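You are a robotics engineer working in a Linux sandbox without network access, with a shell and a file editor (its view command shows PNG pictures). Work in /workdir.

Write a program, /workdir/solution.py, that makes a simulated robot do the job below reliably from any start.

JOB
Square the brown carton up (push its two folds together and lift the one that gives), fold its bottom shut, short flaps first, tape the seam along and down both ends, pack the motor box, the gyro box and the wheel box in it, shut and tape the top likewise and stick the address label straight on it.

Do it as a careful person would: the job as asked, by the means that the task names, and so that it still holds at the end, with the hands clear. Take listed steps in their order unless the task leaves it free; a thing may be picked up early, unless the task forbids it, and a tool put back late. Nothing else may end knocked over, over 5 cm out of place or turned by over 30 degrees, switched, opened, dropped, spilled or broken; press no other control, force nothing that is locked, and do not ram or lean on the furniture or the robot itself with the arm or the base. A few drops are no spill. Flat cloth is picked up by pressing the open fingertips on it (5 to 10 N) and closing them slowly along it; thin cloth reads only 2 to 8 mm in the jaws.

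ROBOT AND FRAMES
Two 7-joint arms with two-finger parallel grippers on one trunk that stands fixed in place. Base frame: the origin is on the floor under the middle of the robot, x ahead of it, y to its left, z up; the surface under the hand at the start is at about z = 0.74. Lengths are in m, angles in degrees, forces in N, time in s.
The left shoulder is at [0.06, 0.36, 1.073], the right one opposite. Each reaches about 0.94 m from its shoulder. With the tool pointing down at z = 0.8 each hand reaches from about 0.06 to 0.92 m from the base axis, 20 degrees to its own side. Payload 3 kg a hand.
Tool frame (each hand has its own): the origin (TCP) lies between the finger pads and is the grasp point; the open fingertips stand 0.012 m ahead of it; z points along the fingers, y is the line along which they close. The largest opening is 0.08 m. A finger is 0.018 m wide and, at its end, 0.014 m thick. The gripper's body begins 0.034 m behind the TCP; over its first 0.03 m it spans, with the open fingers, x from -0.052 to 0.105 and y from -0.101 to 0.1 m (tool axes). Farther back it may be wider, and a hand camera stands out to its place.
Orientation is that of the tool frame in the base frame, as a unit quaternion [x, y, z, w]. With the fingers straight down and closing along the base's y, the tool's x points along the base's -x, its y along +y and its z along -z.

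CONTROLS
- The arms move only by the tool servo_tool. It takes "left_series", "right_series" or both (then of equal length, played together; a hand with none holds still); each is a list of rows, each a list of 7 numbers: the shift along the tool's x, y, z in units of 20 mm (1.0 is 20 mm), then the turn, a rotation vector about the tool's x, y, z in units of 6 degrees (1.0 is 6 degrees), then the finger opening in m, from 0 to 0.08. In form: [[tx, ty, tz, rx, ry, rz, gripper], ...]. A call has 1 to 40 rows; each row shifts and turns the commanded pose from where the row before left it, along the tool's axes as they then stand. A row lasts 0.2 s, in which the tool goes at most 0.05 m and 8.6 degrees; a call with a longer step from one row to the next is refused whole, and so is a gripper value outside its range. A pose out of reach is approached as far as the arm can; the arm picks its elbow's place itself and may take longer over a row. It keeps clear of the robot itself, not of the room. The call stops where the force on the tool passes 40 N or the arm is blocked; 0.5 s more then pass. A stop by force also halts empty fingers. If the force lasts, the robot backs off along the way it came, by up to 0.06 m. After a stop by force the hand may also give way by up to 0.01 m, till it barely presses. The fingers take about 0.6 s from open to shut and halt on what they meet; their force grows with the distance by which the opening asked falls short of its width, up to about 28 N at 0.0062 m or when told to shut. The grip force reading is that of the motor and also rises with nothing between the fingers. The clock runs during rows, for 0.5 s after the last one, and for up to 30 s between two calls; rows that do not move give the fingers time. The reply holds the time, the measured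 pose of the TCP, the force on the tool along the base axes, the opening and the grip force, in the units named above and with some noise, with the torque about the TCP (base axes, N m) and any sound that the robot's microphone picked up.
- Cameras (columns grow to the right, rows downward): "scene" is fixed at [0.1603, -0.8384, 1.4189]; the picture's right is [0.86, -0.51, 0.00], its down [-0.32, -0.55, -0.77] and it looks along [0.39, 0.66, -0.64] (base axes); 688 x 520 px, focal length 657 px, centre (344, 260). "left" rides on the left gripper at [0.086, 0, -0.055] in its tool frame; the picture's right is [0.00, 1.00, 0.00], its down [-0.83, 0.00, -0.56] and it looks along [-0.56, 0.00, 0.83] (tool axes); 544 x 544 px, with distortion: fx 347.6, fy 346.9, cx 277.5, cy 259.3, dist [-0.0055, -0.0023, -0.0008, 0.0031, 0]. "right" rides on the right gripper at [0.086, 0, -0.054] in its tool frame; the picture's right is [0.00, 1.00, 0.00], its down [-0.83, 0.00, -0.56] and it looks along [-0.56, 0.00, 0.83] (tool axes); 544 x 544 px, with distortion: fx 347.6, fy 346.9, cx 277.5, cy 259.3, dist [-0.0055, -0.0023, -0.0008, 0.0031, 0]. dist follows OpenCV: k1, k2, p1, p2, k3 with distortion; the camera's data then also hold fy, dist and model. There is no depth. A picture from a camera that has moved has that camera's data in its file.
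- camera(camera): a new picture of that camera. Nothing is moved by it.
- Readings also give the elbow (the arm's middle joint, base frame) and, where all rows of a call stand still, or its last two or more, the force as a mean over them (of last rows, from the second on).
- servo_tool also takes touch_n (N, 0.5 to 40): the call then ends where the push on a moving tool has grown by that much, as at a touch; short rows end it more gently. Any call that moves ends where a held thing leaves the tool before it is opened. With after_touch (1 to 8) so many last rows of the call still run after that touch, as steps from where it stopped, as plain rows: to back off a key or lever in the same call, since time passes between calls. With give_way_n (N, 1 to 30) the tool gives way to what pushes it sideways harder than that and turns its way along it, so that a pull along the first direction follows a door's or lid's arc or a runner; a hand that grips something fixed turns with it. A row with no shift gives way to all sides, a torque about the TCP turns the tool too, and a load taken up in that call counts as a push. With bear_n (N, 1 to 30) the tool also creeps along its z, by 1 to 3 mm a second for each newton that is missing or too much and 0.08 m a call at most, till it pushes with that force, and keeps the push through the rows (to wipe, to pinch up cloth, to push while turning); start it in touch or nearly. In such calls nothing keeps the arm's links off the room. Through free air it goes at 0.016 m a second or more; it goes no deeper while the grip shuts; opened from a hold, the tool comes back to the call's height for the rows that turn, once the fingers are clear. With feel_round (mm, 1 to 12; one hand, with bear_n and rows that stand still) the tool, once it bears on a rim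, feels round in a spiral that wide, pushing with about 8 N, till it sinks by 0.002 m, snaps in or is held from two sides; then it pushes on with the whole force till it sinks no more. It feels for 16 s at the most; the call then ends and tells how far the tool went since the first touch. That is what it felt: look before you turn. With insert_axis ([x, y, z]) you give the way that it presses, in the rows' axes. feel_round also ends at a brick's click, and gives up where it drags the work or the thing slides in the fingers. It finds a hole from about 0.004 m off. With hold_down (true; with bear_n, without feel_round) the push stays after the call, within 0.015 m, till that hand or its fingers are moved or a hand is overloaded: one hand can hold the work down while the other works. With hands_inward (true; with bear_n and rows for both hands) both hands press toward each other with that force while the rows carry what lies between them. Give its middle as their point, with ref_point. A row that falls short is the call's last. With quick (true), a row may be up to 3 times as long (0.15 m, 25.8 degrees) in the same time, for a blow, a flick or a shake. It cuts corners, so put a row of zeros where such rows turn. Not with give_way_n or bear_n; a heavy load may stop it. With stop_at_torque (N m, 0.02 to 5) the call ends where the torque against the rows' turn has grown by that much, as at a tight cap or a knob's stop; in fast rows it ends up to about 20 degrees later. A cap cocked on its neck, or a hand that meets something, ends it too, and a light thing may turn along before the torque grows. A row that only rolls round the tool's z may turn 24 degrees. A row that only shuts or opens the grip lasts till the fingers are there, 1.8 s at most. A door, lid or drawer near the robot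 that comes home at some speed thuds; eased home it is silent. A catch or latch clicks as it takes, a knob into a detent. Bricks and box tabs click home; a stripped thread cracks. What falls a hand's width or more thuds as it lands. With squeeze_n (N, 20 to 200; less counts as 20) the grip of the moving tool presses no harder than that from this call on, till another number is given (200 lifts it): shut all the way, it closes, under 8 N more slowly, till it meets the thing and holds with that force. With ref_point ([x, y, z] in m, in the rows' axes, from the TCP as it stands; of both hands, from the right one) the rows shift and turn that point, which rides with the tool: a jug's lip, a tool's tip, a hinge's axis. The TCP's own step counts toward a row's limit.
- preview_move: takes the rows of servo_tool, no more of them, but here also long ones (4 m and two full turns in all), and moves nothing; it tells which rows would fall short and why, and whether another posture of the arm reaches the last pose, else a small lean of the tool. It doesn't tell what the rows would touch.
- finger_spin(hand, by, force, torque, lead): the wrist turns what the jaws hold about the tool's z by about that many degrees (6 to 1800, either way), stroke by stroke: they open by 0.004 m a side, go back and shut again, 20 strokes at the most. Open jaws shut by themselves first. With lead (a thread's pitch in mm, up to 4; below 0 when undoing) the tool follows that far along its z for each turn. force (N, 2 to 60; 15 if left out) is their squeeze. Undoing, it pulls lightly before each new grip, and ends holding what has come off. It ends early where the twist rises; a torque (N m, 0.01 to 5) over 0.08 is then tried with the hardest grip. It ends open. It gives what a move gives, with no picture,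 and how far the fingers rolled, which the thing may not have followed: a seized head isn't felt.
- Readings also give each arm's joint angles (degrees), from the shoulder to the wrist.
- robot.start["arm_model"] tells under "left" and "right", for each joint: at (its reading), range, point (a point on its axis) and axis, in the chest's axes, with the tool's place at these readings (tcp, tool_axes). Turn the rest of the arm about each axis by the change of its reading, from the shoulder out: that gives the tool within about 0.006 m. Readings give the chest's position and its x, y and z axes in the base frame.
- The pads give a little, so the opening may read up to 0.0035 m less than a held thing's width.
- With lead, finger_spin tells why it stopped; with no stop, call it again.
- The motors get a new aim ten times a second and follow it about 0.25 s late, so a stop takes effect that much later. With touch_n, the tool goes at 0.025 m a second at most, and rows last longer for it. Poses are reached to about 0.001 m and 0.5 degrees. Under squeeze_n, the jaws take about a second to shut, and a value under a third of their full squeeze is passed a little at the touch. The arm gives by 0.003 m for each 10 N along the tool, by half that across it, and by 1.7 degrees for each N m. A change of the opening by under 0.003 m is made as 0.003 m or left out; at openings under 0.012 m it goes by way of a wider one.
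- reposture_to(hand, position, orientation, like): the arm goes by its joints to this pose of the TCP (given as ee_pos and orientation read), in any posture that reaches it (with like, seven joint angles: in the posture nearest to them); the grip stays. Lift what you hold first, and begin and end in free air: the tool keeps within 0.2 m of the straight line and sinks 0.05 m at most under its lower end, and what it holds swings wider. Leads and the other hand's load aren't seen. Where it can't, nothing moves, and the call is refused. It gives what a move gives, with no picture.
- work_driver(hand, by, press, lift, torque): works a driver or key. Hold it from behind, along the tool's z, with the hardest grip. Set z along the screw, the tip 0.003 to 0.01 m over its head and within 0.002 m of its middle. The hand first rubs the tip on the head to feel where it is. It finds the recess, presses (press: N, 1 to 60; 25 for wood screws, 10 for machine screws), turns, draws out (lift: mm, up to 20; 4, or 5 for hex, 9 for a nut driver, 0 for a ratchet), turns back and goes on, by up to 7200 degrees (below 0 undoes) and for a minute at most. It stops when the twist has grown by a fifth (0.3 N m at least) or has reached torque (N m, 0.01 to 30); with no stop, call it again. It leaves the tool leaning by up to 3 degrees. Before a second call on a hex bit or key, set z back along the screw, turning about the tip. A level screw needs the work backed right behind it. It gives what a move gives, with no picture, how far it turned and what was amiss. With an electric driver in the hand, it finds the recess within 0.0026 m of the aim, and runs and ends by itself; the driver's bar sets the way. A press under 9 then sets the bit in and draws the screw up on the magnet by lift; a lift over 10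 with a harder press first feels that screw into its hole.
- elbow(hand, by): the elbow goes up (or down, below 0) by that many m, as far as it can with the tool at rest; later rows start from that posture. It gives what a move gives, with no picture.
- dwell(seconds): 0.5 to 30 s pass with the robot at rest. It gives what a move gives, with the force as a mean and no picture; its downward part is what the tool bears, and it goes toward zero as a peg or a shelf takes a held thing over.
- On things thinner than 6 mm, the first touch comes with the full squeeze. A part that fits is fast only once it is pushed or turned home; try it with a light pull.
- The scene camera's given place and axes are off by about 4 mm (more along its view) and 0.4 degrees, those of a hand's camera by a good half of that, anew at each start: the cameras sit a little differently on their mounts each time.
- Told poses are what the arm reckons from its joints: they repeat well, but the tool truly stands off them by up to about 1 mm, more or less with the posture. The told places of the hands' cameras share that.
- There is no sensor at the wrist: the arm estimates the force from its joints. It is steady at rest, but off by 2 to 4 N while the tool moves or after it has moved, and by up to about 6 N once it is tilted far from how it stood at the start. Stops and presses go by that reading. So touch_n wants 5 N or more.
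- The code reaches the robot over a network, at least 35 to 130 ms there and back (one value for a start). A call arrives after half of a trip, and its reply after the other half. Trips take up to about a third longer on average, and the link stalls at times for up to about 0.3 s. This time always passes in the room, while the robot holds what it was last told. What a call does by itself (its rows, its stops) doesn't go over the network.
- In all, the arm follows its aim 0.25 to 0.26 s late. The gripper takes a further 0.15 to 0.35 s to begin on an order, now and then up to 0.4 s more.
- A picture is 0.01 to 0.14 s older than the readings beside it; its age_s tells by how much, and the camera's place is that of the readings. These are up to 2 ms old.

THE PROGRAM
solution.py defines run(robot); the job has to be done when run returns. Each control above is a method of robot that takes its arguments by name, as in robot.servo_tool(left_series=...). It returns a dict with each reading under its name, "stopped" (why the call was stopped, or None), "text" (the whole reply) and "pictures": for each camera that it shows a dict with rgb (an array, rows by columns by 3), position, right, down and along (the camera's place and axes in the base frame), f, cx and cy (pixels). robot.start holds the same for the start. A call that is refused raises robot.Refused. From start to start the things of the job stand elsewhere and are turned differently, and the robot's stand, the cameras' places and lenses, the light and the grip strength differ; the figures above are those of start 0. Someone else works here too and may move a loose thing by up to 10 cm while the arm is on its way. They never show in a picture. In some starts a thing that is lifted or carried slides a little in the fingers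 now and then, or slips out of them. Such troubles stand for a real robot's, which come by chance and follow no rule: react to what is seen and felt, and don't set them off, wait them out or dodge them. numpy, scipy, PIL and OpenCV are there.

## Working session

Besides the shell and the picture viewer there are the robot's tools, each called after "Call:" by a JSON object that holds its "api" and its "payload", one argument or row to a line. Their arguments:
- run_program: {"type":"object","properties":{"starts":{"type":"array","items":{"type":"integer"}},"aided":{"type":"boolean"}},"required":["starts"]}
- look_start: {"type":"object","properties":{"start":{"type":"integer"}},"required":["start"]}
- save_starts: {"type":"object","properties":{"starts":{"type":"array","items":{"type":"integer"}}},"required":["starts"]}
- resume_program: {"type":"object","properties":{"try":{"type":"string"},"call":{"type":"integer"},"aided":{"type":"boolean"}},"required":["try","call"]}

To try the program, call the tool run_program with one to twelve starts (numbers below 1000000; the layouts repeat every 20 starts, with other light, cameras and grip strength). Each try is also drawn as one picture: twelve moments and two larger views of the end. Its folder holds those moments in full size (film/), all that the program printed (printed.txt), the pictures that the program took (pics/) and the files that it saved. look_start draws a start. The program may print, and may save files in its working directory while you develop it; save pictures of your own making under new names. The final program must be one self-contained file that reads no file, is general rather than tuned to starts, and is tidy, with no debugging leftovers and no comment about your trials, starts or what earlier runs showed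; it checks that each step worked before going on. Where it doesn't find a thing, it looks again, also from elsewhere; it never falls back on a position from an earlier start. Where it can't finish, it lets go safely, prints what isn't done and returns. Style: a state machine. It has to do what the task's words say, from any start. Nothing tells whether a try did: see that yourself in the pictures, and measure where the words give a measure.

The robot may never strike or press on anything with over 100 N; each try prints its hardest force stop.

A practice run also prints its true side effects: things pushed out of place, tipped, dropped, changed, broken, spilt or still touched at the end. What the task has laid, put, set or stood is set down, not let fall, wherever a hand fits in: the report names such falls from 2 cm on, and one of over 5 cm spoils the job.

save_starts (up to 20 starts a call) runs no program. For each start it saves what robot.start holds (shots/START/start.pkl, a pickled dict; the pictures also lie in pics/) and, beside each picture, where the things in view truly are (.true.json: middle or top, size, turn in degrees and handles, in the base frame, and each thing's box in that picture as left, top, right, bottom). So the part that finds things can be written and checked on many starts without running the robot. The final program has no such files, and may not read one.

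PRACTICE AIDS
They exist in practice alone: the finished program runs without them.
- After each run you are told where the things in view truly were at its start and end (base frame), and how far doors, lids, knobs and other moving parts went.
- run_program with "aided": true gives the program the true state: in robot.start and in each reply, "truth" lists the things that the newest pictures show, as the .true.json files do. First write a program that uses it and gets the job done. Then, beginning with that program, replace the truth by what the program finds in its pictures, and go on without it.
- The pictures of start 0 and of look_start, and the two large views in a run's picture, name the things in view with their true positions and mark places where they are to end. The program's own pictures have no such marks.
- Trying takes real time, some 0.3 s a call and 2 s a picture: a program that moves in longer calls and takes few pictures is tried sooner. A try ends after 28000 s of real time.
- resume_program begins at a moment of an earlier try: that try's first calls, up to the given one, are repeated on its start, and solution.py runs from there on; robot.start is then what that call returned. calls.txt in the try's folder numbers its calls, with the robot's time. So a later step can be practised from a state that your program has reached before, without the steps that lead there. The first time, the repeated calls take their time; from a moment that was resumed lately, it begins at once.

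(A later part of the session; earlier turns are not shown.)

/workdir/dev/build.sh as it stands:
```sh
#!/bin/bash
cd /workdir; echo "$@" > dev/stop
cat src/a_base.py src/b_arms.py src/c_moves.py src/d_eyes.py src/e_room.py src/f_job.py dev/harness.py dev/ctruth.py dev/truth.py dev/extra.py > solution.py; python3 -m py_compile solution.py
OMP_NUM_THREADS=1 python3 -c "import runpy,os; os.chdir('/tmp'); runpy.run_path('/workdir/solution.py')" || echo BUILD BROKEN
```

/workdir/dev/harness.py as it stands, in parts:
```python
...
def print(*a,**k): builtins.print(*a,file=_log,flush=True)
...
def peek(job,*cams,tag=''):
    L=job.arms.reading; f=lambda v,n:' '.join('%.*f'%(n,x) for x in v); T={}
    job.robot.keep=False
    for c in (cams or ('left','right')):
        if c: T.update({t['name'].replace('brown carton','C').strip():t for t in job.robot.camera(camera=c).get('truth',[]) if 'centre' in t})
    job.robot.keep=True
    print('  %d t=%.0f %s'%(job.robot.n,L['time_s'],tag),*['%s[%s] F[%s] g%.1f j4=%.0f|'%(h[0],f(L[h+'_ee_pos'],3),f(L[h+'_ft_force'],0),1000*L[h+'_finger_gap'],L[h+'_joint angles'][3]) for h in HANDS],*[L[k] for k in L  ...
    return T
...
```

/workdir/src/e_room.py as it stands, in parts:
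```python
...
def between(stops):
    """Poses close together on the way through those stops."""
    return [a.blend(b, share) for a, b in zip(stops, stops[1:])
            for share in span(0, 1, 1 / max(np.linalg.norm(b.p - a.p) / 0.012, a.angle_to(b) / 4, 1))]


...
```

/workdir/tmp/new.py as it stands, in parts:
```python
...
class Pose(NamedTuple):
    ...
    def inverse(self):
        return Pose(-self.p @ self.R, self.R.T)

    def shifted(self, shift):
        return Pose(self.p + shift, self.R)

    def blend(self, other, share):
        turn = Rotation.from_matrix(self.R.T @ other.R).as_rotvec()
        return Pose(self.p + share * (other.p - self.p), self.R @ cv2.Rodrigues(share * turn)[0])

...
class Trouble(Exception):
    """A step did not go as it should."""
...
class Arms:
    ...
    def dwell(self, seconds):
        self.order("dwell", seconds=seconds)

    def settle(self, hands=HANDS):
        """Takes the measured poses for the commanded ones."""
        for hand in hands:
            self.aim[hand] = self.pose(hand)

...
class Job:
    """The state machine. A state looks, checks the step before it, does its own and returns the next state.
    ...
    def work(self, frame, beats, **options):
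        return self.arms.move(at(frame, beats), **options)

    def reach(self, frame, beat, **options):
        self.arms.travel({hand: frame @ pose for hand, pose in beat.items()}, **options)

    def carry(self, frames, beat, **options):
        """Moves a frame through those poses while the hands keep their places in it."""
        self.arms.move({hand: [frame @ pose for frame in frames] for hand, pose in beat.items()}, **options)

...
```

View /workdir/runs/147_start282/film.png

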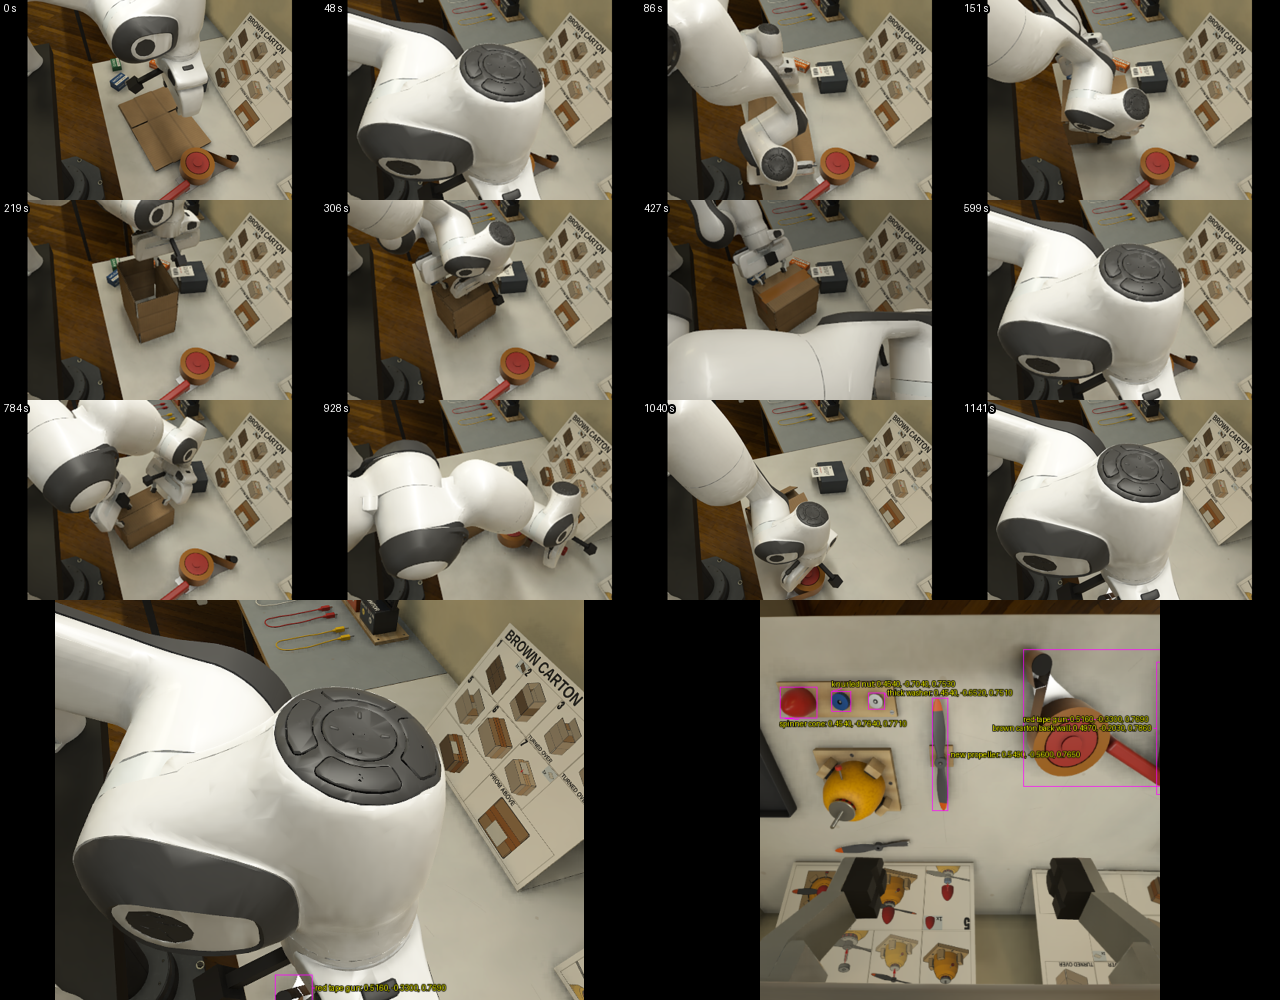

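```bash
cd /workdir && cat src/b_arms.py; sed -n 300,345p src/e_room.py
```

```text
# ---------------------------------------------------------------- the arms

HANDS = LEFT, RIGHT = "left", "right"
SIDE = {LEFT: 1, RIGHT: -1}
SHOULDER = {hand: vec(0.06, 0.36 * SIDE[hand], 1.073) for hand in HANDS}
DOWN = axes(-Z, -X)
WRIST_MIDDLE = -45
CLEAR_HEIGHT = 1.04
PARK = {LEFT: Pose(vec(0.44, 0.24, 1.08), DOWN), RIGHT: Pose(vec(0.44, -0.52, 1.08), DOWN)}
PARK_JOINTS = {LEFT: [18, -25, 0, 145, 0, 60, 18], RIGHT: [-23, -23, 0, 143, 0, 60, -23]}
ELBOW_OUT = [-45, 55, 75, 96, -40, 80, -78]  # of the right arm, so that the left hand can work beside its forearm
WRIST_ACROSS = [45, 0, 0, 140, 115, 30, -135]  # of the left arm, so that its hand can point to the right
POINTING_AHEAD = ([30, 25, 0, 125, 0, -10, -75], [-10, 30, 35, 120, -120, 30, 30],  # postures of the left arm
                  [-35, 50, 62, 115, -135, 30, 10], [-65, 70, 75, 135, -145, 40, -10])


def hand_parts(opening):
    """Boxes that outline a hand: fingers, palm, motor, camera and wrist."""
    return [((-0.009, opening / 2, -0.034), (0.009, opening / 2 + 0.015, 0.012)),
            ((-0.009, -opening / 2 - 0.015, -0.034), (0.009, -opening / 2, 0.012)),
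            ((-0.019, -0.102, -0.15), (0.019, 0.102, -0.036)),
            ((-0.052, -0.016, -0.078), (-0.026, 0.016, -0.034)),
            ((0.067, -0.013, -0.075), (0.105, 0.013, -0.036)),
            ((-0.042, -0.042, -0.26), (0.042, 0.042, -0.1))]


def lean_and_spin(R):
    """Splits an orientation into a lean from the vertical and a spin from DOWN."""
    axis = np.cross(-Z, R[:, 2])
    size = np.linalg.norm(axis)
    lean = axis / size * math.atan2(size, -R[2, 2]) if size > 1e-9 else ORIGIN
    return lean, heading(-cv2.Rodrigues(-lean)[0] @ R[:, 0])


def wrist_angle(hand, pose, near=WRIST_MIDDLE):
    """About what the last joint reads at that pose, and the spin that goes with it."""
    bearing = heading(pose.p - SHOULDER[hand])
    angle = near + wrap(SIDE[hand] * (lean_and_spin(pose.R)[1] - bearing) - near)
    return angle, bearing + SIDE[hand] * angle


def within_reach(hand, pose):
    """That pose, drawn in or out if the arm would be stretched or folded up."""
    arm = pose(-0.23 * Z) - SHOULDER[hand]
    out, limits = math.hypot(*arm[:2]), np.sqrt(np.maximum(vec(0.3, 0.76) ** 2 - arm[2] ** 2, 0))
    return pose.shifted((np.clip(out, *limits) - out) * unit(arm * (X + Y)))


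class Arms:
    """Moves the hands through poses given in the base frame."""

    def __init__(self, robot):
        self.robot = robot
        self.reading = robot.start
        self.aim = {hand: self.pose(hand) for hand in HANDS}
        self.opening = {hand: float(np.clip(self.gap(hand), 0, 0.08)) for hand in HANDS}
        self.heard = ""
        self.trail = []

    def pose(self, hand):
        turn = Rotation.from_quat(self.reading[hand + "_orientation"])
        return Pose(vec(*self.reading[hand + "_ee_pos"]), turn.as_matrix())

    def gap(self, hand):
        return self.reading[hand + "_finger_gap"]

    def holds(self, hand):
        """Whether the shut fingers are kept apart by something thick."""
        return self.opening[hand] == 0 and self.gap(hand) > 0.012

    def squeeze(self):
        """By how much a thing between the hands keeps them farther apart than they were told to be."""
        return np.linalg.norm(self.pose(LEFT).p - self.pose(RIGHT).p) - np.linalg.norm(self.aim[LEFT].p - self.aim[RIGHT].p)

    def order(self, control, **arguments):
        try:
            self.reading = getattr(self.robot, control)(**arguments)
        except self.robot.Refused as refusal:
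            raise Trouble(f"the robot refused: {refusal}") from None
        self.heard += " ".join(str(value) for key, value in self.reading.items() if "heard" in key)

    def dwell(self, seconds):
        self.order("dwell", seconds=seconds)

    def settle(self, hands=HANDS):
        """Takes the measured poses for the commanded ones."""
        for hand in hands:
            self.aim[hand] = self.pose(hand)

    def rows(self, hand, poses):
        rows, last = [], self.aim[hand]
        for pose in poses:
            step = last.inverse() @ pose
            turn = Rotation.from_matrix(step.R).as_rotvec(degrees=True)
            rows.append([*map(float, step.p / 0.02), *map(float, turn / 6), self.opening[hand]])
            last = pose
        return rows

    def play(self, paths, **options):
        """One row for each pose. Tells whether a touch that was asked for ended it."""
        count = len(next(iter(paths.values())))
        for first in range(0, count, 40):
            part = {hand: path[first:first + 40] for hand, path in paths.items()}
            holding = [hand for hand in part if self.holds(hand)]
            self.order("servo_tool", **{hand + "_series": self.rows(hand, path) for hand, path in part.items()}, **options)
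            stopped = self.reading["stopped"] or ""
            row = re.search(r"row (\d+)", stopped)
            gone = int(row[1]) - 1 if row else 40
            self.trail.append(({hand: [self.aim[hand], *path[:gone]] for hand, path in part.items()}, dict(self.opening)))
            self.aim.update({hand: path[-1] for hand, path in part.items()})
            touched = "touch_n" in options and "force on the tool" in stopped
            short = [hand for hand in part if hand + " hand out of reach" in self.reading["text"]]
            if stopped or short:
                self.settle(HANDS if stopped and "changed by" not in stopped else part)
            if "left the tool" in stopped:
                self.dwell(1.5)
            expect(all(map(self.holds, holding)), "a thing has slipped out of the fingers", Lost)
            if touched:
                return True
            expect(not stopped, "a move was " + stopped.split(";")[0].split(" (the")[0])
            if short:
                raise OutOfReach(short[0])
        return False

    def move(self, ways, opening=None, step=0.04, turn=8, **options):
        """Straight lines from pose to pose; with two hands, their poses are reached together."""
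        if opening is not None:
            self.opening.update({hand: float(opening) for hand in ways})
        paths = {hand: [] for hand in ways}
        now = {hand: self.aim[hand] for hand in ways}
        for goals in zip(*ways.values()):
            goals = dict(zip(ways, goals))
            size = max(max(np.linalg.norm(goal.p - now[hand].p) / step, goal.angle_to(now[hand]) / turn)
                       for hand, goal in goals.items())
            for hand, goal in goals.items():
                paths[hand] += [now[hand].blend(goal, share) for share in span(0, 1, 1 / max(size, 1))]
            now = goals
        return self.play(paths, **options)

    def persist(self, ways, tries=3, **options):
        """Like move, but after a jolt has stopped the hands they go on from where they are."""
        try:
            self.move(ways, **options)
        except Trouble as trouble:
            if isinstance(trouble, Lost) or tries == 1:
                raise
            behind = np.sum([[np.linalg.norm(pose.p - self.aim[hand].p) for pose in way] for hand, way in ways.items()], 0)
            self.persist({hand: way[behind.argmin():] for hand, way in ways.items()}, tries - 1, step=0.004)

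    def shift(self, hands, by, **options):
        return self.move({hand: [self.aim[hand].shifted(by)] for hand in hands}, **options)

    def grip(self, hand, opening, **options):
        self.opening[hand] = float(opening)
        self.order("servo_tool", **{hand + "_series": self.rows(hand, [self.aim[hand]])}, **options)
        self.trail.append(({hand: [self.aim[hand]]}, dict(self.opening)))

    def set_down(self, hands):
        """Lowers what those hands hold till it touches, and lets it go."""
        for hand in filter(self.holds, hands):
            self.shift([hand], (TABLE + 0.014 - self.aim[hand].p[2]) * Z, touch_n=6)
            self.grip(hand, min(self.gap(hand) + 0.02, 0.08))

    @contextmanager
    def undone_on_trouble(self):
        """If something goes wrong within, the hands go back the way they came, and so put back what they hold."""
        self.trail = []
        try:
            yield
        except Lost:
            raise
        except Trouble:
            for ways, openings in self.trail[::-1]:
                for hand in ways:
                    if self.opening[hand] != openings[hand]:
                        self.grip(hand, openings[hand])
                with suppress(OutOfReach):
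                    self.move({hand: way[::-1] for hand, way in ways.items()}, step=0.02, turn=8.5)
            raise

    def flight(self, hand, goal, height):
        """Up, over and down, turning the way that the wrist allows."""
        start = self.aim[hand]
        spins = (wrist_angle(hand, start, self.reading[hand + "_joint angles"][6])[1],
                 wrist_angle(hand, goal)[1])
        leans = lean_and_spin(start.R)[0], lean_and_spin(goal.R)[0]
        ends = [pose.shifted(Z * max(0, height - pose.p[2])) for pose in (start, goal)]
        size = max(np.linalg.norm(ends[1].p - ends[0].p) / 0.045,
                   math.hypot(spins[1] - spins[0], math.degrees(np.linalg.norm(leans[1] - leans[0]))) / 7.5)
        over = [Pose(ends[0].p + share * (ends[1].p - ends[0].p),
                     cv2.Rodrigues(leans[0] + share * (leans[1] - leans[0]))[0]
                     @ turned(Z, spins[0] + share * (spins[1] - spins[0])) @ DOWN)
                for share in span(0, 1, 1 / max(size, 1))]
        return [ends[0]], over, [goal]

    def fly(self, goals, opening, height):
        ways = {hand: [] for hand in goals}
        for legs in zip(*(self.flight(hand, goal, height) for hand, goal in goals.items())):
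            count = max(map(len, legs))
            for hand, leg in zip(goals, legs):
                ways[hand] += leg + leg[-1:] * (count - len(leg))
        pace = 0.55 if any(map(self.holds, goals)) else 1
        self.move(ways, opening=opening, step=0.048 * pace, turn=8.4 * pace)

    def travel(self, goals, opening=None, height=CLEAR_HEIGHT):
        """Takes hands through free air, above that height; an arm that falls short draws back and starts anew."""
        try:
            self.fly(goals, opening, height)
        except OutOfReach as short:
            hand, = short.args
            if "other arm" in self.reading["text"]:
                self.shift([hand], 0.1 * SIDE[hand] * Y)
            else:
                self.reposture(hand, PARK[hand], PARK_JOINTS[hand])
            self.fly(goals, opening, height)

    def reposture(self, hand, pose, joints):
        """Takes a hand to that pose, with the arm's joints about at those angles."""
        self.order("reposture_to", hand=hand, position=pose.p.tolist(), like=joints,
                   orientation=Rotation.from_matrix(pose.R).as_quat().tolist())
        if self.reading["stopped"]:
            self.settle()
            raise Trouble(f"the {hand} arm was stopped while it changed its posture")
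        self.aim[hand] = pose

    def begin(self, hand, way, postures):
        """Takes a hand to the start of that way, in the first of those postures from which the arm can follow it."""
        for joints in postures:
            self.reposture(hand, way[0], joints)
            if "every row is in reach" in self.robot.preview_move(**{hand + "_series": self.rows(hand, way[1:])})["text"]:
                return
        raise OutOfReach(hand)

    def park(self, hands=HANDS):
        """Takes the hands out of the way, and elbows that have wandered back to their usual places."""
        self.travel({hand: PARK[hand] for hand in hands})
        for hand in hands:
            if np.abs(vec(*self.reading[hand + "_joint angles"]) - PARK_JOINTS[hand]).max() > 15:
                self.reposture(hand, PARK[hand], PARK_JOINTS[hand])
        lies_free = min(self.clearance(start(body), also=blocks)[0], SCANT)
        for score, goal in goals:
            way = [start, *between([start, goal])]
            trail = self.clearance(np.vstack([pose(body) for pose in way]), also=blocks)[0] - lies_free
            for touch, opening, outline in touches:
                clear = self.clearance(np.vstack([pose(outline) for pose in way[::3] + way[-1:]]), also=blocks)[0]
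                if clear > SCANT / 2:
                    clear -= max(strain(hand, pose @ touch) for pose in (start, goal))
                    merit = score + 10 * min(trail, 0) + worth(min(clear, 0.01)) + 0.04 * opening - 0.01 * touch.R[2, 2]
                    options.append(Slide(merit, [start, goal], touch, opening))
        return max(options, key=lambda option: option.merit, default=None)


GUN_OUTLINE = np.vstack([ROLL_RIMS, frame_points(HANDLE[0], HANDLE[-1], 0.015),
                         frame_points((0.13, -0.044, -0.028), (0.203, -0.02, 0.028), 0.015)])
WORK_MIDDLE = vec(0.52, -0.17, 0)
TIP_YAW = -92  # of the tube when it is tipped
TIP_YAWS = TIP_YAW - 6, TIP_YAW, TIP_YAW + 6
TUBE_ON_FLAT = place(-0.03, 0, ON_SIDE - TABLE)


def handy_yaw(points):
    """The yaw of a seam there from which on the right arm has room for the gun at its near end."""
    x, y = (points - WORK_MIDDLE).T[:2]
    return 16 - 115 * x + 55 * y - 180 * y ** 2


def awkward_tip(shifts, yaw):
    """How much the wrists are cramped when they tip the tube there."""
    x, y = shifts.T[:2]
    outside = np.maximum(0.47 - x, 0) + np.maximum(x - 0.58, 0) + np.maximum(np.abs(y + 0.17) - 0.12, 0)
    return 0.4 * outside + 0.0015 * np.maximum(np.abs(yaw - TIP_YAW - 35 * (y + 0.19)) - 6, 0)


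def strain(hand, pose):
    """A cost, as a loss of clearance, for a wrist far from the middle of its range."""
    angle = abs(wrist_angle(hand, pose)[0] - WRIST_MIDDLE)
    return 1e-5 * angle + 0.002 * max(angle - 135, 0)


def open_carton(carton):
    return Block(carton, (0.102, 0.128), 0.16)


def shut_carton(carton):
    return Block(carton, (0.102, 0.075), carton.p[2] + LID + 0.003 - TABLE)
```

View /workdir/runs/147_start282/film/10_1040s.png

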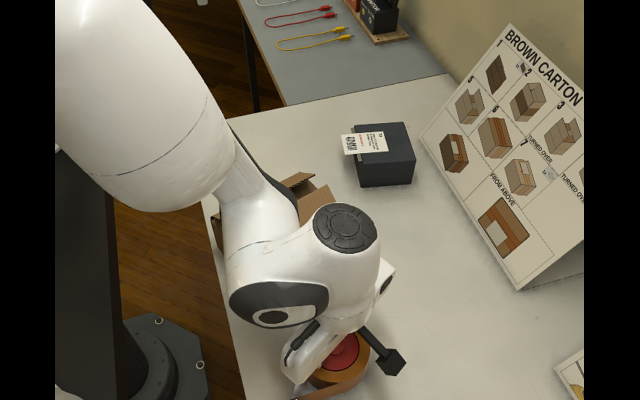

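```bash
cd /workdir && grep -n "def touches_on" -A22 src/*.py; cat dev/harness.py | head -120; ls runs/147_start282/data | head; cat runs/147_start282/printed.txt | tail -20
```

```text
src/c_moves.py:135:def touches_on(size):
src/c_moves.py-136-    """The ways to set both fingertips on a top of that size and height, as far apart as it allows: each with its opening."""
src/c_moves.py-137-    top = (TABLE + size[2]) * Z
src/c_moves.py-138-    for spin in range(0, 360, 30):
src/c_moves.py-139-        room = min((size[0] - 0.018) / max(abs(sin(spin)), 0.1), (size[1] - 0.018) / max(abs(cos(spin)), 0.1))
src/c_moves.py-140-        for touch in (put(0.012 * Z, top, DOWN), put(NEAR_EDGE, top, leaning(X, 18, -X))):
src/c_moves.py-141-            yield twist(Z, spin) @ touch, room - 0.014
src/c_moves.py-142-
src/c_moves.py-143-
src/c_moves.py-144-def in_carton(end, height):
src/c_moves.py-145-    """A hand between the short flaps, toward that end (1 is far, -1 near), its camera toward the other."""
src/c_moves.py-146-    return Pose(vec(0.029 * end, 0, height), axes(-Z, -end * X))
src/c_moves.py-147-
src/c_moves.py-148-
src/c_moves.py-149-def across_seam(rise):
src/c_moves.py-150-    """The left fingertips on both long flaps, near the robot's end, the wrist away from the right arm."""
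src/c_moves.py-151-    push = vec(cos(50), -sin(50), 0)
src/c_moves.py-152-    return put(NEAR_EDGE, vec(-0.06, 0, LID + rise), leaning(push, 30, -push))
src/c_moves.py-153-
src/c_moves.py-154-
src/c_moves.py-155-def across_far_end(rise):
src/c_moves.py-156-    """The right fingertips on both long flaps alike, so that they don't turn the carton."""
src/c_moves.py-157-    return put(NEAR_EDGE, vec(0.07, 0, LID + rise), leaning(-X, 30, -X))

# ================= dev harness
import pickle, glob, builtins, sys, os, traceback, time as _time
np.set_printoptions(suppress=True,linewidth=200,precision=4)
_log=open('log.txt','w')
def print(*a,**k): builtins.print(*a,file=_log,flush=True)
class Spy:
    def __init__(s,r): s.r=r; s.start=r.start; s.n=0; s.state=''; s.T={}
    def __getattr__(s,k):
        f=getattr(s.r,k)
        if not callable(f) or k in('preview_move','Refused'): return f
        def g(*a,**kw):
            s.n+=1; r=f(*a,**kw); s.reply=r
            if k=='camera':
                T={t['name'].replace('brown carton','C').strip():t for t in r.get('truth',[]) if 'centre' in t}
                pic=r['pictures'][kw['camera']]
                if getattr(s,'keep',True):
                    os.makedirs('data',exist_ok=True)
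                    c=kw['camera']; A=s.job.arms; s.T.update(T); s.last=T
                    pickle.dump(dict(T=T,state=s.state,cam=c,hand=tuple(A.pose(c)) if c in HANDS else None,gap=A.gap(c) if c in HANDS else 0,err=s.job.mount_errors.get(c),white=s.job.whites.get(c),carton=tuple(s.job.carton or ()),pic={k:v for k,v in pic.items() if k!='rgb'},png=cv2.imencode('.png',pic['rgb'])[1]),open('data/%03d_%s_%s.pkl'%(s.n,s.state,kw['camera']),'wb'))
            else:
                extra=[l for l in r['text'].split('\n') if ('out of reach' in l or 'itself' in l)]
                odd=[l for l in r['text'].split('\n') if l.strip() and not re.match(r'(time_s|left_|right_|chest |(left|right) joints allow|stopped|heard|stops so far)',l) and l not in extra]
                if odd:
                    fr=[f.name+':'+str(f.lineno) for f in traceback.extract_stack() if hasattr(Job,f.name) and f.name not in('run','step')]
                    print('   ODD',s.n,k,'>'.join(fr),' | '.join(odd)[:260])
                    if any('lean' in l or 'struck' in l for l in odd): joints(s.job)
                if r['stopped'] and 'changed by' not in r['stopped']: print('   STOP',s.n,r['stopped'][:300])
                snd=[r[k] for k in r if 'heard' in k and r[k] and (VERB or str(r[k]).replace('rip','').strip(', '))]
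                if snd and getattr(s,'sounds',True): print('   SOUND',s.n,snd)
                if extra: print('   NOTE',s.n,str(extra)[:300])
            return r
        return g
def tline(T):
    s=''
    for n,t in sorted(T.items()):
        if n.startswith('C ') and 'now' in t and abs(t['now'])>1.6 and n not in('C back wall',) and not(n=='C right wall' and 'C left wall' in T): s+=' %s=%g'%(''.join(w[0] for w in n.split()[1:]),t['now'])
    if 'C' in T: s+=' | C %s yaw %s tilt %s'%(T['C']['centre'],T['C']['yaw'],T['C']['tilt'])
    return s
def peek(job,*cams,tag=''):
    L=job.arms.reading; f=lambda v,n:' '.join('%.*f'%(n,x) for x in v); T={}
    job.robot.keep=False
    for c in (cams or ('left','right')):
        if c: T.update({t['name'].replace('brown carton','C').strip():t for t in job.robot.camera(camera=c).get('truth',[]) if 'centre' in t})
    job.robot.keep=True
    print('  %d t=%.0f %s'%(job.robot.n,L['time_s'],tag),*['%s[%s] F[%s] g%.1f j4=%.0f|'%(h[0],f(L[h+'_ee_pos'],3),f(L[h+'_ft_force'],0),1000*L[h+'_finger_gap'],L[h+'_joint angles'][3]) for h in HANDS],*[L[k] for k in L if 'heard' in k],tline(T))
    return T
def joints(job):
    L=job.arms.reading
    for h in HANDS: print('     ',h[0],np.round(L[h+'_joint angles']).astype(int),'elbow',np.round(L[h+'_elbow'],2))
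def plain(o):
    if isinstance(o,Pose): return ('__pose__',o.p,o.R)
    if isinstance(o,Counter): return o
    if isinstance(o,dict): return {k:plain(v) for k,v in o.items()}
    if type(o) in(list,tuple): return type(o)(plain(v) for v in o)
    if type(o).__name__ in('Room',): return ('__obj__',type(o).__name__,plain(o.__dict__))
    return o
def unplain(o):
    if type(o) is tuple and len(o)==3 and isinstance(o[0],str):
        if o[0]=='__pose__': return Pose(o[1],o[2])
        if o[0]=='__obj__': x=object.__new__(globals()[o[1]]); x.__dict__.update(unplain(o[2])); return x
    if isinstance(o,Counter): return o
    if isinstance(o,dict): return {k:unplain(v) for k,v in o.items()}
    if type(o) in(list,tuple): return type(o)(unplain(v) for v in o)
    return o
def mark(job,name):
    L=job.arms.reading
    job.arms.dwell(0.5); L=job.arms.reading
    pickle.dump(dict(t=L['time_s'],p=np.r_[L['left_ee_pos'],L['right_ee_pos']],state=name,n=job.robot.n,
        job=plain({k:v for k,v in job.__dict__.items() if k not in('robot','arms') and not callable(v) or isinstance(v,Pose)}),arms=plain(dict(aim=job.arms.aim,opening=job.arms.opening))),open('ck_%03d_%s.pkl'%(job.robot.n,name),'wb'))
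    print('==',name,'call',job.robot.n,'t=%.0f'%L['time_s']); job.robot.state=name
def resume(job):
    st=job.robot.start
    if st['time_s']==0: return None
    key=np.r_[st['left_ee_pos'],st['right_ee_pos']]
    hint=open('/workdir/dev/hint').read().strip() if os.path.exists('/workdir/dev/hint') else ''
    for f in sorted(glob.glob('/workdir/runs/%s'%hint if hint else '/workdir/runs/*/ck_*_*.pkl'),reverse=True):
        c=pickle.load(open(f,'rb'))
        if hint: print('dt',c['t']-st['time_s'],c['p']-key)
        if hint or 'job' in c and abs(c['t']-st['time_s'])<0.35 and np.abs(c['p']-key).max()<0.0015:
            job.__dict__.update(unplain(c['job'])); job.arms.__dict__.update(unplain(c['arms'])); job.robot.n=c['n']; print('resumed',f); job.robot.state=c['state']
            if job.room: job.room.__dict__.setdefault('sizes',dict(BOXES)); job.room.__dict__.setdefault('gun_away',c['state'] in('tape','put_gun_back'))
            if 'stacks' not in c['job']: job.stacks[-1]=sum(BOXES[n][2] for n in('motor box','gyro box') if 'pack the '+n in job.done)
            return getattr(job,c['state'])
    raise RuntimeError('no checkpoint')
004_survey_left.pkl
006_survey_right.pkl
009_survey_left.pkl
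011_survey_right.pkl
016_make_room_left.pkl
023_make_room_left.pkl
029_place_flat_right.pkl
032_place_flat_right.pkl
040_place_flat_right.pkl
044_square_up_left.pkl
```

```bash
cd /workdir && sed -n 120,200p dev/harness.py; echo ------; cat dev/extra.py | head -80; ls dev
```

```text
------
_take=Job.tape
def tape(self):
    print('      r [grip force]',self.arms.reading['right_finger_force']); return _take(self)
Job.tape=tape
base1.py
benches.py
bias
brief.py
build.sh
ctruth.py
data.py
drops.sh
dry.py
e1.py
e10.py
e11.py
e12.py
e13.py
e14.py
e15.py
e16.py
e2.py
e3.py
e4.py
e5.py
e6.py
e7.py
e8.py
e9.py
ends.py
env.py
extra.py
extra_drop.py
extra_roller.py
extra_square.py
extra_std.py
final.sh
from.sh
harness.py
inside.py
kin.py
last.sh
lay.py
lib0.py
logs.sh
maps.py
mode
mont.py
pics.py
scene.py
seed
show.py
stop
sub.py
tails.sh
track.py
truth.py
vis.py
wrists.py
x1.py
x2.py
x3.py
x4.py
x5.py
```

```bash
cd /workdir && cat dev/truth.py | tail -60; echo -----; cat dev/extra_drop.py; echo ----; cat dev/drops.sh; echo; cat dev/mode; cat dev/seed
```

```text
    e=''
    try: Q,sh=true_tube(T); e='err %s (%.1f)'%(perr(r[0],Q),sh)
    except Exception: pass
    return 'tube at %.3f %.3f %.0f shear %.1f %s q%.2f'%(*r[0].p[:2],r[0].yaw,r[1],e,QUAL[0])
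def _carton(r,T,*a):
    e=''; fs=lambda d:' '.join('%.0f'%x for x in d.values())
    try: Q,fl=true_carton(T,r[0]); e='(%s) err %s sh %s'%(fs(fl),perr(r[0],Q),T.get('C left wall',{}).get('now'))
    except Exception: pass
    return 'carton at %.3f %.3f %.0f flaps %s %s q%.2f'%(*r[0].p[:2],r[0].yaw,fs(r[1]),e,QUAL[0])
_wrap('fit_shape',_shape); _wrap('find_tube',_tube); _wrap('find_carton',_carton); _wrap('is_taped',lambda r,*a:'taped %s'%r)
_picture=Job.picture
def picture(self,hand):
    v=_picture(self,hand); v.T=self.robot.last; g=v.T.get('red tape gun')
    if g and hand==RIGHT and self.arms.holds(RIGHT):
        a,b=1e3*v.hand.inverse()(g['centre'])-vec(-35,17,0),1e3*v.hand.inverse()(g["handles"][0])-vec(59,0,0)
        if max(np.abs(a).max(),np.abs(b).max())>2.5: print('   gun in hand',np.round(a),np.round(b))
    return v
Job.picture=picture
_leave=Roller.leave
def leave(self): print('   roller skew %.0f slid %.1f gap %.1f'%(self.skew,1e3*self.slid,1e3*self.arms.gap(RIGHT))); _leave(self)
Roller.leave=leave
_cc=Job.check_clamp
def cc(self):
    if self.arms.squeeze()<0.005: print('   squeeze %.1f'%(1e3*self.arms.squeeze()))
    _cc(self)
Job.check_clamp=cc
VERB=False
def run(robot):
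    job=Job(Spy(robot)); job.robot=job.arms.robot; SPY[0]=job.robot; job.robot.job=job; state=resume(job); first=state is not None; state=state or job.survey
    stop=open('/workdir/dev/stop').read().split()
    try:
        while state:
            if not first: mark(job,state.__name__)
            if state.__name__ in stop and not first: break
            first=False; n=sum(job.troubles.values())
            state=job.step(state)
            if sum(job.troubles.values())>n:
                peek(job,'scene','left','right'); joints(job)
                if 'trouble' in stop: break
        else: job.let_go()
    except Exception as e: print('FAIL',traceback.format_exc()[-700:])
    print('end',job.robot.n,job.arms.reading['time_s'],'not done:',[s for s in STEPS if s not in job.done])
_fih=find_slip
def find_slip(view,name,body,w):
    r=_fih(view,name,body,w); e=''
    if name in view.T: e='true %s tilt %s'%(np.round(1e3*(view.hand.inverse()(view.T[name]['centre'])-body.mean(0)),1),view.T[name].get('tilt'))
    if name!='red' or r.angle_to(twist(Z,0))>1.2: print('   in hand',name,np.round(1e3*(r(body)-body).mean(0),1),round(r.angle_to(twist(Z,0)),1),'q%.2f'%QUAL[0],e)
    return r

_search=Job.search
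def search(self,name,shapes,*a):
    r=_search(self,name,shapes,*a); n=next(iter(shapes.values())).name; t=self.robot.T.get('red tape gun' if n=='tape gun' else n,{})
    mid=(r[1]@GUN_RESTS[r[0]])(vec(0.0523,0.0173,0)) if n=='tape gun' else r[1].p
    print('   FOUND',r[0],mid,'%.0f'%r[1].yaw,'true',t.get('centre'),t.get('yaw'),t.get('tilt')); return r
Job.search=search
_ghi=Room.gun_hemmed_in
def ghi(self,*a):
    t=_time.process_time(); r=_ghi(self,*a)
    print('   hemmed',r and ([(p.p[:2],round(p.yaw)) for p in r[1]],r[3]),'%.1fs'%(_time.process_time()-t)); return r
Room.gun_hemmed_in=ghi
-----
TRIALS=[0]; SEED=int(open('/workdir/dev/seed').read()); RNG=np.random.default_rng(SEED); HOME=[None]; NTR=4
_ct=Job.check_tape
def check_tape(self):
    if TRIALS[0]>=NTR: return None
    if HOME[0] is not None: self.room.gun_true=None
    self.hold_shut(); self.take_gun(); return self.put_gun_back
Job.check_tape=check_tape
_pgb=Job.put_gun_back
def put_gun_back(self):
    A=self.arms
    if A.holds(RIGHT):
        TRIALS[0]+=1; self.visits.clear(); self.troubles.clear()
        pass
        a=gun_raised(self.room.gun,GUN_GRIP)[-1]; b=(self.carton@gun_at(RNG.uniform(-0.08,0.1),LID+0.07,0)@GUN_GRIP).shifted(-RNG.uniform(0.1,0.18)*self.carton.R[:,1])
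        u=RNG.uniform(0.15,1); P=a.blend(b,u); P=Pose(P.p+vec(*RNG.uniform(-0.02,0.02,2),0.02),P.R@turned(Z,RNG.uniform(-35,35))@turned(Y,RNG.uniform(-10,20)))
        try: A.travel({RIGHT:P},height=1.1)
        except OutOfReach: pass
        A.opening[RIGHT]=0.08
        try: A.shift([RIGHT],vec(*RNG.uniform(-0.06,0.06,2),0.03),step=0.02)
        except Trouble: pass
        A.dwell(2); print('#### DROP',TRIALS[0],'u=%.2f'%u,'home',self.room.gun.p,round(self.room.gun.yaw))
    return _pgb(self)
Job.put_gun_back=put_gun_back
_dg=Job.drag_gun
def drag_gun(self,*a):
    o=self.arms.order
    def order(c,**k):
        o(c,**k); L=self.arms.reading; print('      drag',self.robot.n,[x for x in k if 'series' not in x],np.round(L['right_ee_pos'],4),np.round(L['right_ft_force']),(L['stopped'] or '')[:90])
    self.arms.order=order
    try: _dg(self,*a)
    finally: del self.arms.order
Job.drag_gun=drag_gun
def inhand(self,tag):
    self.robot.keep=False; T={t['name']:t for c in('right','scene') for t in self.robot.camera(camera=c).get('truth',[])}; self.robot.keep=True
    g=T.get('red tape gun'); H=self.arms.pose(RIGHT)
    if g:
        a,b=H.inverse()(g['centre']),H.inverse()(g['handles'][0]); d=vec(*g['centre'])-vec(*g['handles'][0])
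        print('     ',tag,'handle pt',np.round(1e3*b),'dist %.1f'%(1e3*np.linalg.norm(b)),'centre',np.round(1e3*a),'world dir',np.round(unit(d),2),'gap %.1f F %.1f z %.3f'%(1e3*self.arms.gap(RIGHT),self.arms.reading['right_finger_force'],H.p[2]))
    else: print('     ',tag,'unseen')
def watched(f):
    def g(self,*a):
        o=self.arms.order
        def order(c,**k):
            o(c,**k)
            if self.arms.holds(RIGHT): inhand(self,'%d'%self.robot.n)
        self.arms.order=order
        try: f(self,*a)
        finally: del self.arms.order
    return g
Job.lift_gun=watched(Job.lift_gun); Job.lay_gun_down=watched(Job.lay_gun_down)
----
#!/bin/bash
grep -v "^ *[lr] \[\|votes\|was not found q\|^ *[0-9]* t=\|carton at\|^== \|tape gun at\|SOUND\|in hand" /workdir/runs/$1*/log.txt | cut -c1-${2:-190}

1
1
```

```bash
cd /workdir && cp dev/extra.py dev/extra_plain.py && cat >> dev/extra.py <<'E'
def drag_gun(self,slide):
    arms, (_, way, touch, opening) = self.arms, slide
    def L(tag):
        r=arms.reading; print('     ',tag,self.robot.n,np.round(r['right_ee_pos'],4),'F',np.round(r['right_ft_force'],1),'T',np.round(r['right_ft_torque'],2),np.round(r['right_joint angles']),(r['stopped'] or '')[:70],[r[k] for k in r if 'heard' in k])
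    print('   touch R z',touch.R[:,2],'world z',(way[0]@touch).R[:,2],'y',(way[0]@touch).R[:,1],'x',(way[0]@touch).R[:,0])
    self.reach(way[0].shifted(0.08 * Z), {RIGHT: touch}, opening=opening); L('above')
    self.work(way[0].shifted(0.025 * Z), [{RIGHT: touch}], step=0.01); L('near')
    self.work(way[0].shifted(-0.015 * Z), [{RIGHT: touch}], step=0.0015, touch_n=6); L('touch')
    pressing = way[0].inverse() @ arms.aim[RIGHT].shifted(-0.002 * Z)
    arms.dwell(1); L('dwell')
    self.carry(way[:1],{RIGHT:pressing},step=0.009); L('pressed')
    for f in between(way):
        self.carry([f],{RIGHT:pressing},step=0.005); L('step')
    peek(self,'scene','right')
    arms.settle([RIGHT])
Job.drag_gun=drag_gun
E
bash dev/build.sh trouble find_gun; grep -n "def between" -A8 src/*.py
```

```text
src/e_room.py:44:def between(stops):
src/e_room.py-45-    """Poses close together on the way through those stops."""
src/e_room.py-46-    return [a.blend(b, share) for a, b in zip(stops, stops[1:])
src/e_room.py-47-            for share in span(0, 1, 1 / max(np.linalg.norm(b.p - a.p) / 0.012, a.angle_to(b) / 4, 1))]
src/e_room.py-48-
src/e_room.py-49-
src/e_room.py-50-class Block(NamedTuple):
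src/e_room.py-51-    """An upright prism on the table: a rectangle about the pose, widened by a radius."""
src/e_room.py-52-    pose: Pose
```

Call:
{"api": "resume_program", "payload": {
  "try": "147_start282",
  "call": 445,
  "aided": true
}}

```text
start 282: the program ran to its end; ended at 996 s after 30 calls; force stops 1, the hardest at 40 N; side effects: parcel gun is still touched; picture: runs/148_start282/film.png
truly, at the start (base frame, m): motor box middle [0.446, 0.088, 0.758], turned 33.0 degrees; brown carton inside top [0.501, -0.103, 0.811], turned -80.0 degrees; gyro box middle [0.455, 0.21, 0.753], turned 88.0 degrees; wheel box middle [0.644, 0.141, 0.755], turned 132.0 degrees; address label middle [0.699, 0.009, 0.815], turned -102.0 degrees; red tape gun middle [0.566, -0.394, 0.769], turned 18.0 degrees; brown carton back bottom flap middle [0.486, -0.243, 0.75], turned to 0.0 degrees (shut 90.0, open 0.0); brown carton back wall middle [0.563, -0.229, 0.75], turned to 178.0 degrees (shut 90.0, open 0.0); brown carton right bottom flap middle [0.495, -0.269, 0.744], turned to -0.0 degrees (shut 90.0, open 0.0); brown carton back top flap middle [0.641, -0.214, 0.75], turned to 0.0 degrees (shut 90.0, open 0.0); brown carton right top flap middle [0.642, -0.242, 0.744], turned to -0.0 degrees (shut 90.0, open 0.0); label feeder middle [0.736, 0.001, 0.777], turned -102.0 degrees; brown carton front bottom flap middle [0.461, -0.11, 0.742], turned to 0.0 degrees (shut 90.0, open 0.0); brown carton left bottom flap middle [0.46, -0.082, 0.748], turned to 0.0 degrees (shut 90.0, open 0.0); brown carton left wall middle [0.534, -0.069, 0.748], turned to 2.0 degrees (shut 90.0, open 0.0); brown carton left top flap middle [0.608,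 -0.055, 0.748], turned to 0.0 degrees (shut 90.0, open 0.0)
truly, at the end (base frame, m): brown carton middle [0.454, -0.071, 0.786], turned 17.0 degrees; address label middle [0.699, 0.009, 0.815], turned -102.0 degrees; red tape gun middle [0.487, -0.353, 0.769], turned -112.0 degrees; brown carton back wall middle [0.497, -0.203, 0.786], turned to 91.4 degrees (shut 90.0, open 0.0); brown carton back top flap middle [0.489, -0.177, 0.852], turned to 52.1 degrees (shut 90.0, open 0.0); brown carton back bottom flap middle [0.487, -0.17, 0.742], turned to 90.1 degrees (shut 90.0, open 0.0); brown carton left wall middle [0.383, -0.166, 0.786], turned to 88.6 degrees (shut 90.0, open 0.0); brown carton right top flap middle [0.536, -0.12, 0.828], turned to 87.8 degrees (shut 90.0, open 0.0); brown carton right wall middle [0.568, -0.109, 0.786], turned to 88.6 degrees (shut 90.0, open 0.0); brown carton front bottom flap middle [0.464, -0.104, 0.742], turned to 90.1 degrees (shut 90.0, open 0.0); brown carton front top flap middle [0.462, -0.097, 0.852], turned to 52.2 degrees (shut 90.0, open 0.0)
truly, parts that move: brown carton back bottom flap turns from 90 (shut) to 0 (open) degrees: 0 at the start, -1.6 to 90.4 on the way, 90.1 at the end; brown carton back wall turns from 90 (shut) to 0 (open) degrees: 178 at the start, 46.6 to 178 on the way, 91.4 at the end; brown carton right bottom flap turns from 90 (shut) to 0 (open) degrees: -0 at the start, -0 to 154.5 on the way, 89.8 at the end; brown carton back top flap turns from 90 (shut) to 0 (open) degrees: 0 at the start, -85.4 to 90.4 on the way, 52.1 at the end; brown carton right top flap turns from 90 (shut) to 0 (open) degrees: -0 at the start, -0 to 100.5 on the way, 87.8 at the end; brown carton front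 bottom flap turns from 90 (shut) to 0 (open) degrees: 0 at the start, 0 to 90.5 on the way, 90.1 at the end; brown carton left bottom flap turns from 90 (shut) to 0 (open) degrees: 0 at the start, 0 to 155.5 on the way, 89.7 at the end; brown carton left wall turns from 90 (shut) to 0 (open) degrees: 2 at the start, 2 to 133.4 on the way, 88.6 at the end
```

```bash
cd /workdir && cat runs/148_start282/log.txt | cut -c1-250 | grep -v "votes\|not found"
```

```text
resumed /workdir/runs/147_start282/ck_445_find_gun.pkl
   456 carton at 0.475 -0.135 17 flaps 90 90 90 90 (88 88 52 52) err  -0.1   1.7  -0.1 sh 88.6 q0.87
   FOUND upright [ 0.4855 -0.3544  0.769 ] -112 true [0.486, -0.353, 0.769] -112.0 0
   hemmed ([(array([ 0.481 , -0.3905]), -112), (array([ 0.581 , -0.2805]), -157)], np.float64(0.06913843876330614)) 0.9s
   touch R z [ 0.  0. -1.] world z [ 0.  0. -1.] y [-0.7855 -0.6188  0.    ] x [ 0.6188 -0.7855  0.    ]
      above 467 [ 0.4815 -0.39    0.8868] F [-0.1  0.2 -1. ] T [ 0.03 -0.01 -0.12] [   3.   -1.   -7.  152.   -0.   29. -132.]  []
      near 468 [ 0.4812 -0.3905  0.8313] F [1.5 1.1 2. ] T [-0.03  0.19 -0.06] [   3.    9.   -6.  152.    3.   20. -134.]  []
      touch 469 [ 0.4818 -0.3901  0.8065] F [ 0.2 -0.4  1.9] T [0.1  0.   0.05] [   2.   13.   -5.  151.    4.   16. -135.] stopped in row 19 (right hand): the force on the tool changed by as mu []
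      dwell 470 [ 0.4819 -0.39    0.8065] F [ 0.2 -0.4  2. ] T [ 0.11 -0.01  0.05] [   2.   13.   -5.  151.    4.   16. -135.]  []
      pressed 471 [ 0.4821 -0.3898  0.8064] F [-0.8  0.1  6.7] T [ 0.12 -0.01  0.07] [   2.   14.   -5.  151.    4.   16. -135.]  []
   STOP 472 stopped in row 3 (right hand): the force on the tool passed its limit at 40 N (the readings are from after the stop); the commanded pose is now the measured one
find_gun: a move was stopped in row 3 (right hand): the force on the tool passed its limit at 40 N
  475 t=996  l[0.440 0.240 1.079] F[-0 -1 2] g79.9 j4=144| r[0.486 -0.385 0.806] F[0 0 2] g68.8 j4=150|  bbf=90.1 btf=52.1 fbf=90.1 ftf=52.2 lbf=89.7 ltf=87.8 lw=88.6 rtf=87.8 | C [0.454, -0.071, 0.786] yaw 17.0 tilt 90
      l [ 11 -27   6 144   3  62  15] elbow [-0.01  0.36  1.39]
      r [   3   14   -5  150    4   16 -132] elbow [ 0.22 -0.36  1.36]
end 475 995.6 not done: ['tape the top', 'stick the label on']
```

```bash
cd /workdir && python3 - <<'P'
s=open('dev/extra.py').read()
s=s.replace("""    for f in between(way):
        self.carry([f],{RIGHT:pressing},step=0.005); L('step')
""","""    for u in np.arange(0.005,0.12,0.007):
        f=way[0].blend(way[1],u)
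        self.carry([f,f,f],{RIGHT:pressing},step=0.005); L('step %.3f'%u)
        if np.linalg.norm(arms.reading['right_ft_force'])>25:
            for c in ('scene','right','left'):
                p=self.robot.camera(camera=c); cv2.imwrite('x_%s.png'%c,p['pictures'][c]['rgb'][...,::-1])
            print(self.robot.T.get('red tape gun')); raise Trouble('enough')
""")
open('dev/extra.py','w').write(s)
P
bash dev/build.sh trouble find_gun
```

```text
(no output)
```

Call:
{"api": "resume_program", "payload": {
  "try": "147_start282",
  "call": 445,
  "aided": true
}}

```text
start 282: the program ran to its end; ended at 1016 s after 46 calls; force stops 0; side effects: parcel gun is still touched; picture: runs/149_start282/film.png
truly, at the start (base frame, m): motor box middle [0.446, 0.088, 0.758], turned 33.0 degrees; brown carton inside top [0.501, -0.103, 0.811], turned -80.0 degrees; gyro box middle [0.455, 0.21, 0.753], turned 88.0 degrees; wheel box middle [0.644, 0.141, 0.755], turned 132.0 degrees; address label middle [0.699, 0.009, 0.815], turned -102.0 degrees; red tape gun middle [0.566, -0.394, 0.769], turned 18.0 degrees; brown carton back bottom flap middle [0.486, -0.243, 0.75], turned to 0.0 degrees (shut 90.0, open 0.0); brown carton back wall middle [0.563, -0.229, 0.75], turned to 178.0 degrees (shut 90.0, open 0.0); brown carton right bottom flap middle [0.495, -0.269, 0.744], turned to -0.0 degrees (shut 90.0, open 0.0); brown carton back top flap middle [0.641, -0.214, 0.75], turned to 0.0 degrees (shut 90.0, open 0.0); brown carton right top flap middle [0.642, -0.242, 0.744], turned to -0.0 degrees (shut 90.0, open 0.0); label feeder middle [0.736, 0.001, 0.777], turned -102.0 degrees; brown carton front bottom flap middle [0.461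, -0.11, 0.742], turned to 0.0 degrees (shut 90.0, open 0.0); brown carton left bottom flap middle [0.46, -0.082, 0.748], turned to 0.0 degrees (shut 90.0, open 0.0); brown carton left wall middle [0.534, -0.069, 0.748], turned to 2.0 degrees (shut 90.0, open 0.0); brown carton left top flap middle [0.608, -0.055, 0.748], turned to 0.0 degrees (shut 90.0, open 0.0)
truly, at the end (base frame, m): brown carton middle [0.454, -0.071, 0.786], turned 17.0 degrees; motor box middle [0.439, -0.155, 0.765], turned -165.0 degrees; gyro box middle [0.439, -0.152, 0.796], turned 16.0 degrees; wheel box middle [0.519, -0.13, 0.762], turned -165.0 degrees; address label middle [0.699, 0.009, 0.815], turned -102.0 degrees; red tape gun middle [0.495, -0.345, 0.769], turned -115.0 degrees; brown carton back wall middle [0.497, -0.203, 0.786], turned to 91.4 degrees (shut 90.0, open 0.0); brown carton back top flap middle [0.489, -0.177, 0.852], turned to 52.1 degrees (shut 90.0, open 0.0); brown carton back bottom flap middle [0.487, -0.17, 0.742], turned to 90.1 degrees (shut 90.0, open 0.0); brown carton left top flap middle [0.416, -0.155, 0.828], turned to 87.8 degrees (shut 90.0, open 0.0); brown carton left wall middle [0.383, -0.166, 0.786], turned to 88.6 degrees (shut 90.0, open 0.0); brown carton left bottom flap middle [0.416, -0.155, 0.745], turned to 89.7 degrees (shut 90.0, open 0.0); brown carton right top flap middle [0.535, -0.119, 0.828], turned to 87.8 degrees (shut 90.0, open 0.0); brown carton right wall middle [0.568, -0.109, 0.786], turned to 88.6 degrees (shut 90.0, open 0.0); brown carton front top flap middle [0.462, -0.097, 0.852], turned to 52.2 degrees (shut 90.0, open 0.0)
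truly, parts that move: brown carton back bottom flap turns from 90 (shut) to 0 (open) degrees: 0 at the start, 0 to 90.1 on the way, 90.1 at the end; brown carton back wall turns from 90 (shut) to 0 (open) degrees: 178 at the start, 91.4 to 178 on the way, 91.4 at the end; brown carton right bottom flap turns from 90 (shut) to 0 (open) degrees: -0 at the start, -0 to 89.8 on the way, 89.8 at the end; brown carton back top flap turns from 90 (shut) to 0 (open) degrees: 0 at the start, 0 to 52.1 on the way, 52.1 at the end; brown carton right top flap turns from 90 (shut) to 0 (open) degrees: -0 at the start, -0 to 87.8 on the way, 87.8 at the end; brown carton front bottom flap turns from 90 (shut) to 0 (open) degrees: 0 at the start, 0 to 90.1 on the way, 90.1 at the end; brown carton left bottom flap turns from 90 (shut) to 0 (open) degrees: 0 at the start, 0 to 89.7 on the way, 89.7 at the end; brown carton left wall turns from 90 (shut) to 0 (open) degrees: 2 at the start, 2 to 88.6 on the way, 88.6 at the end
```

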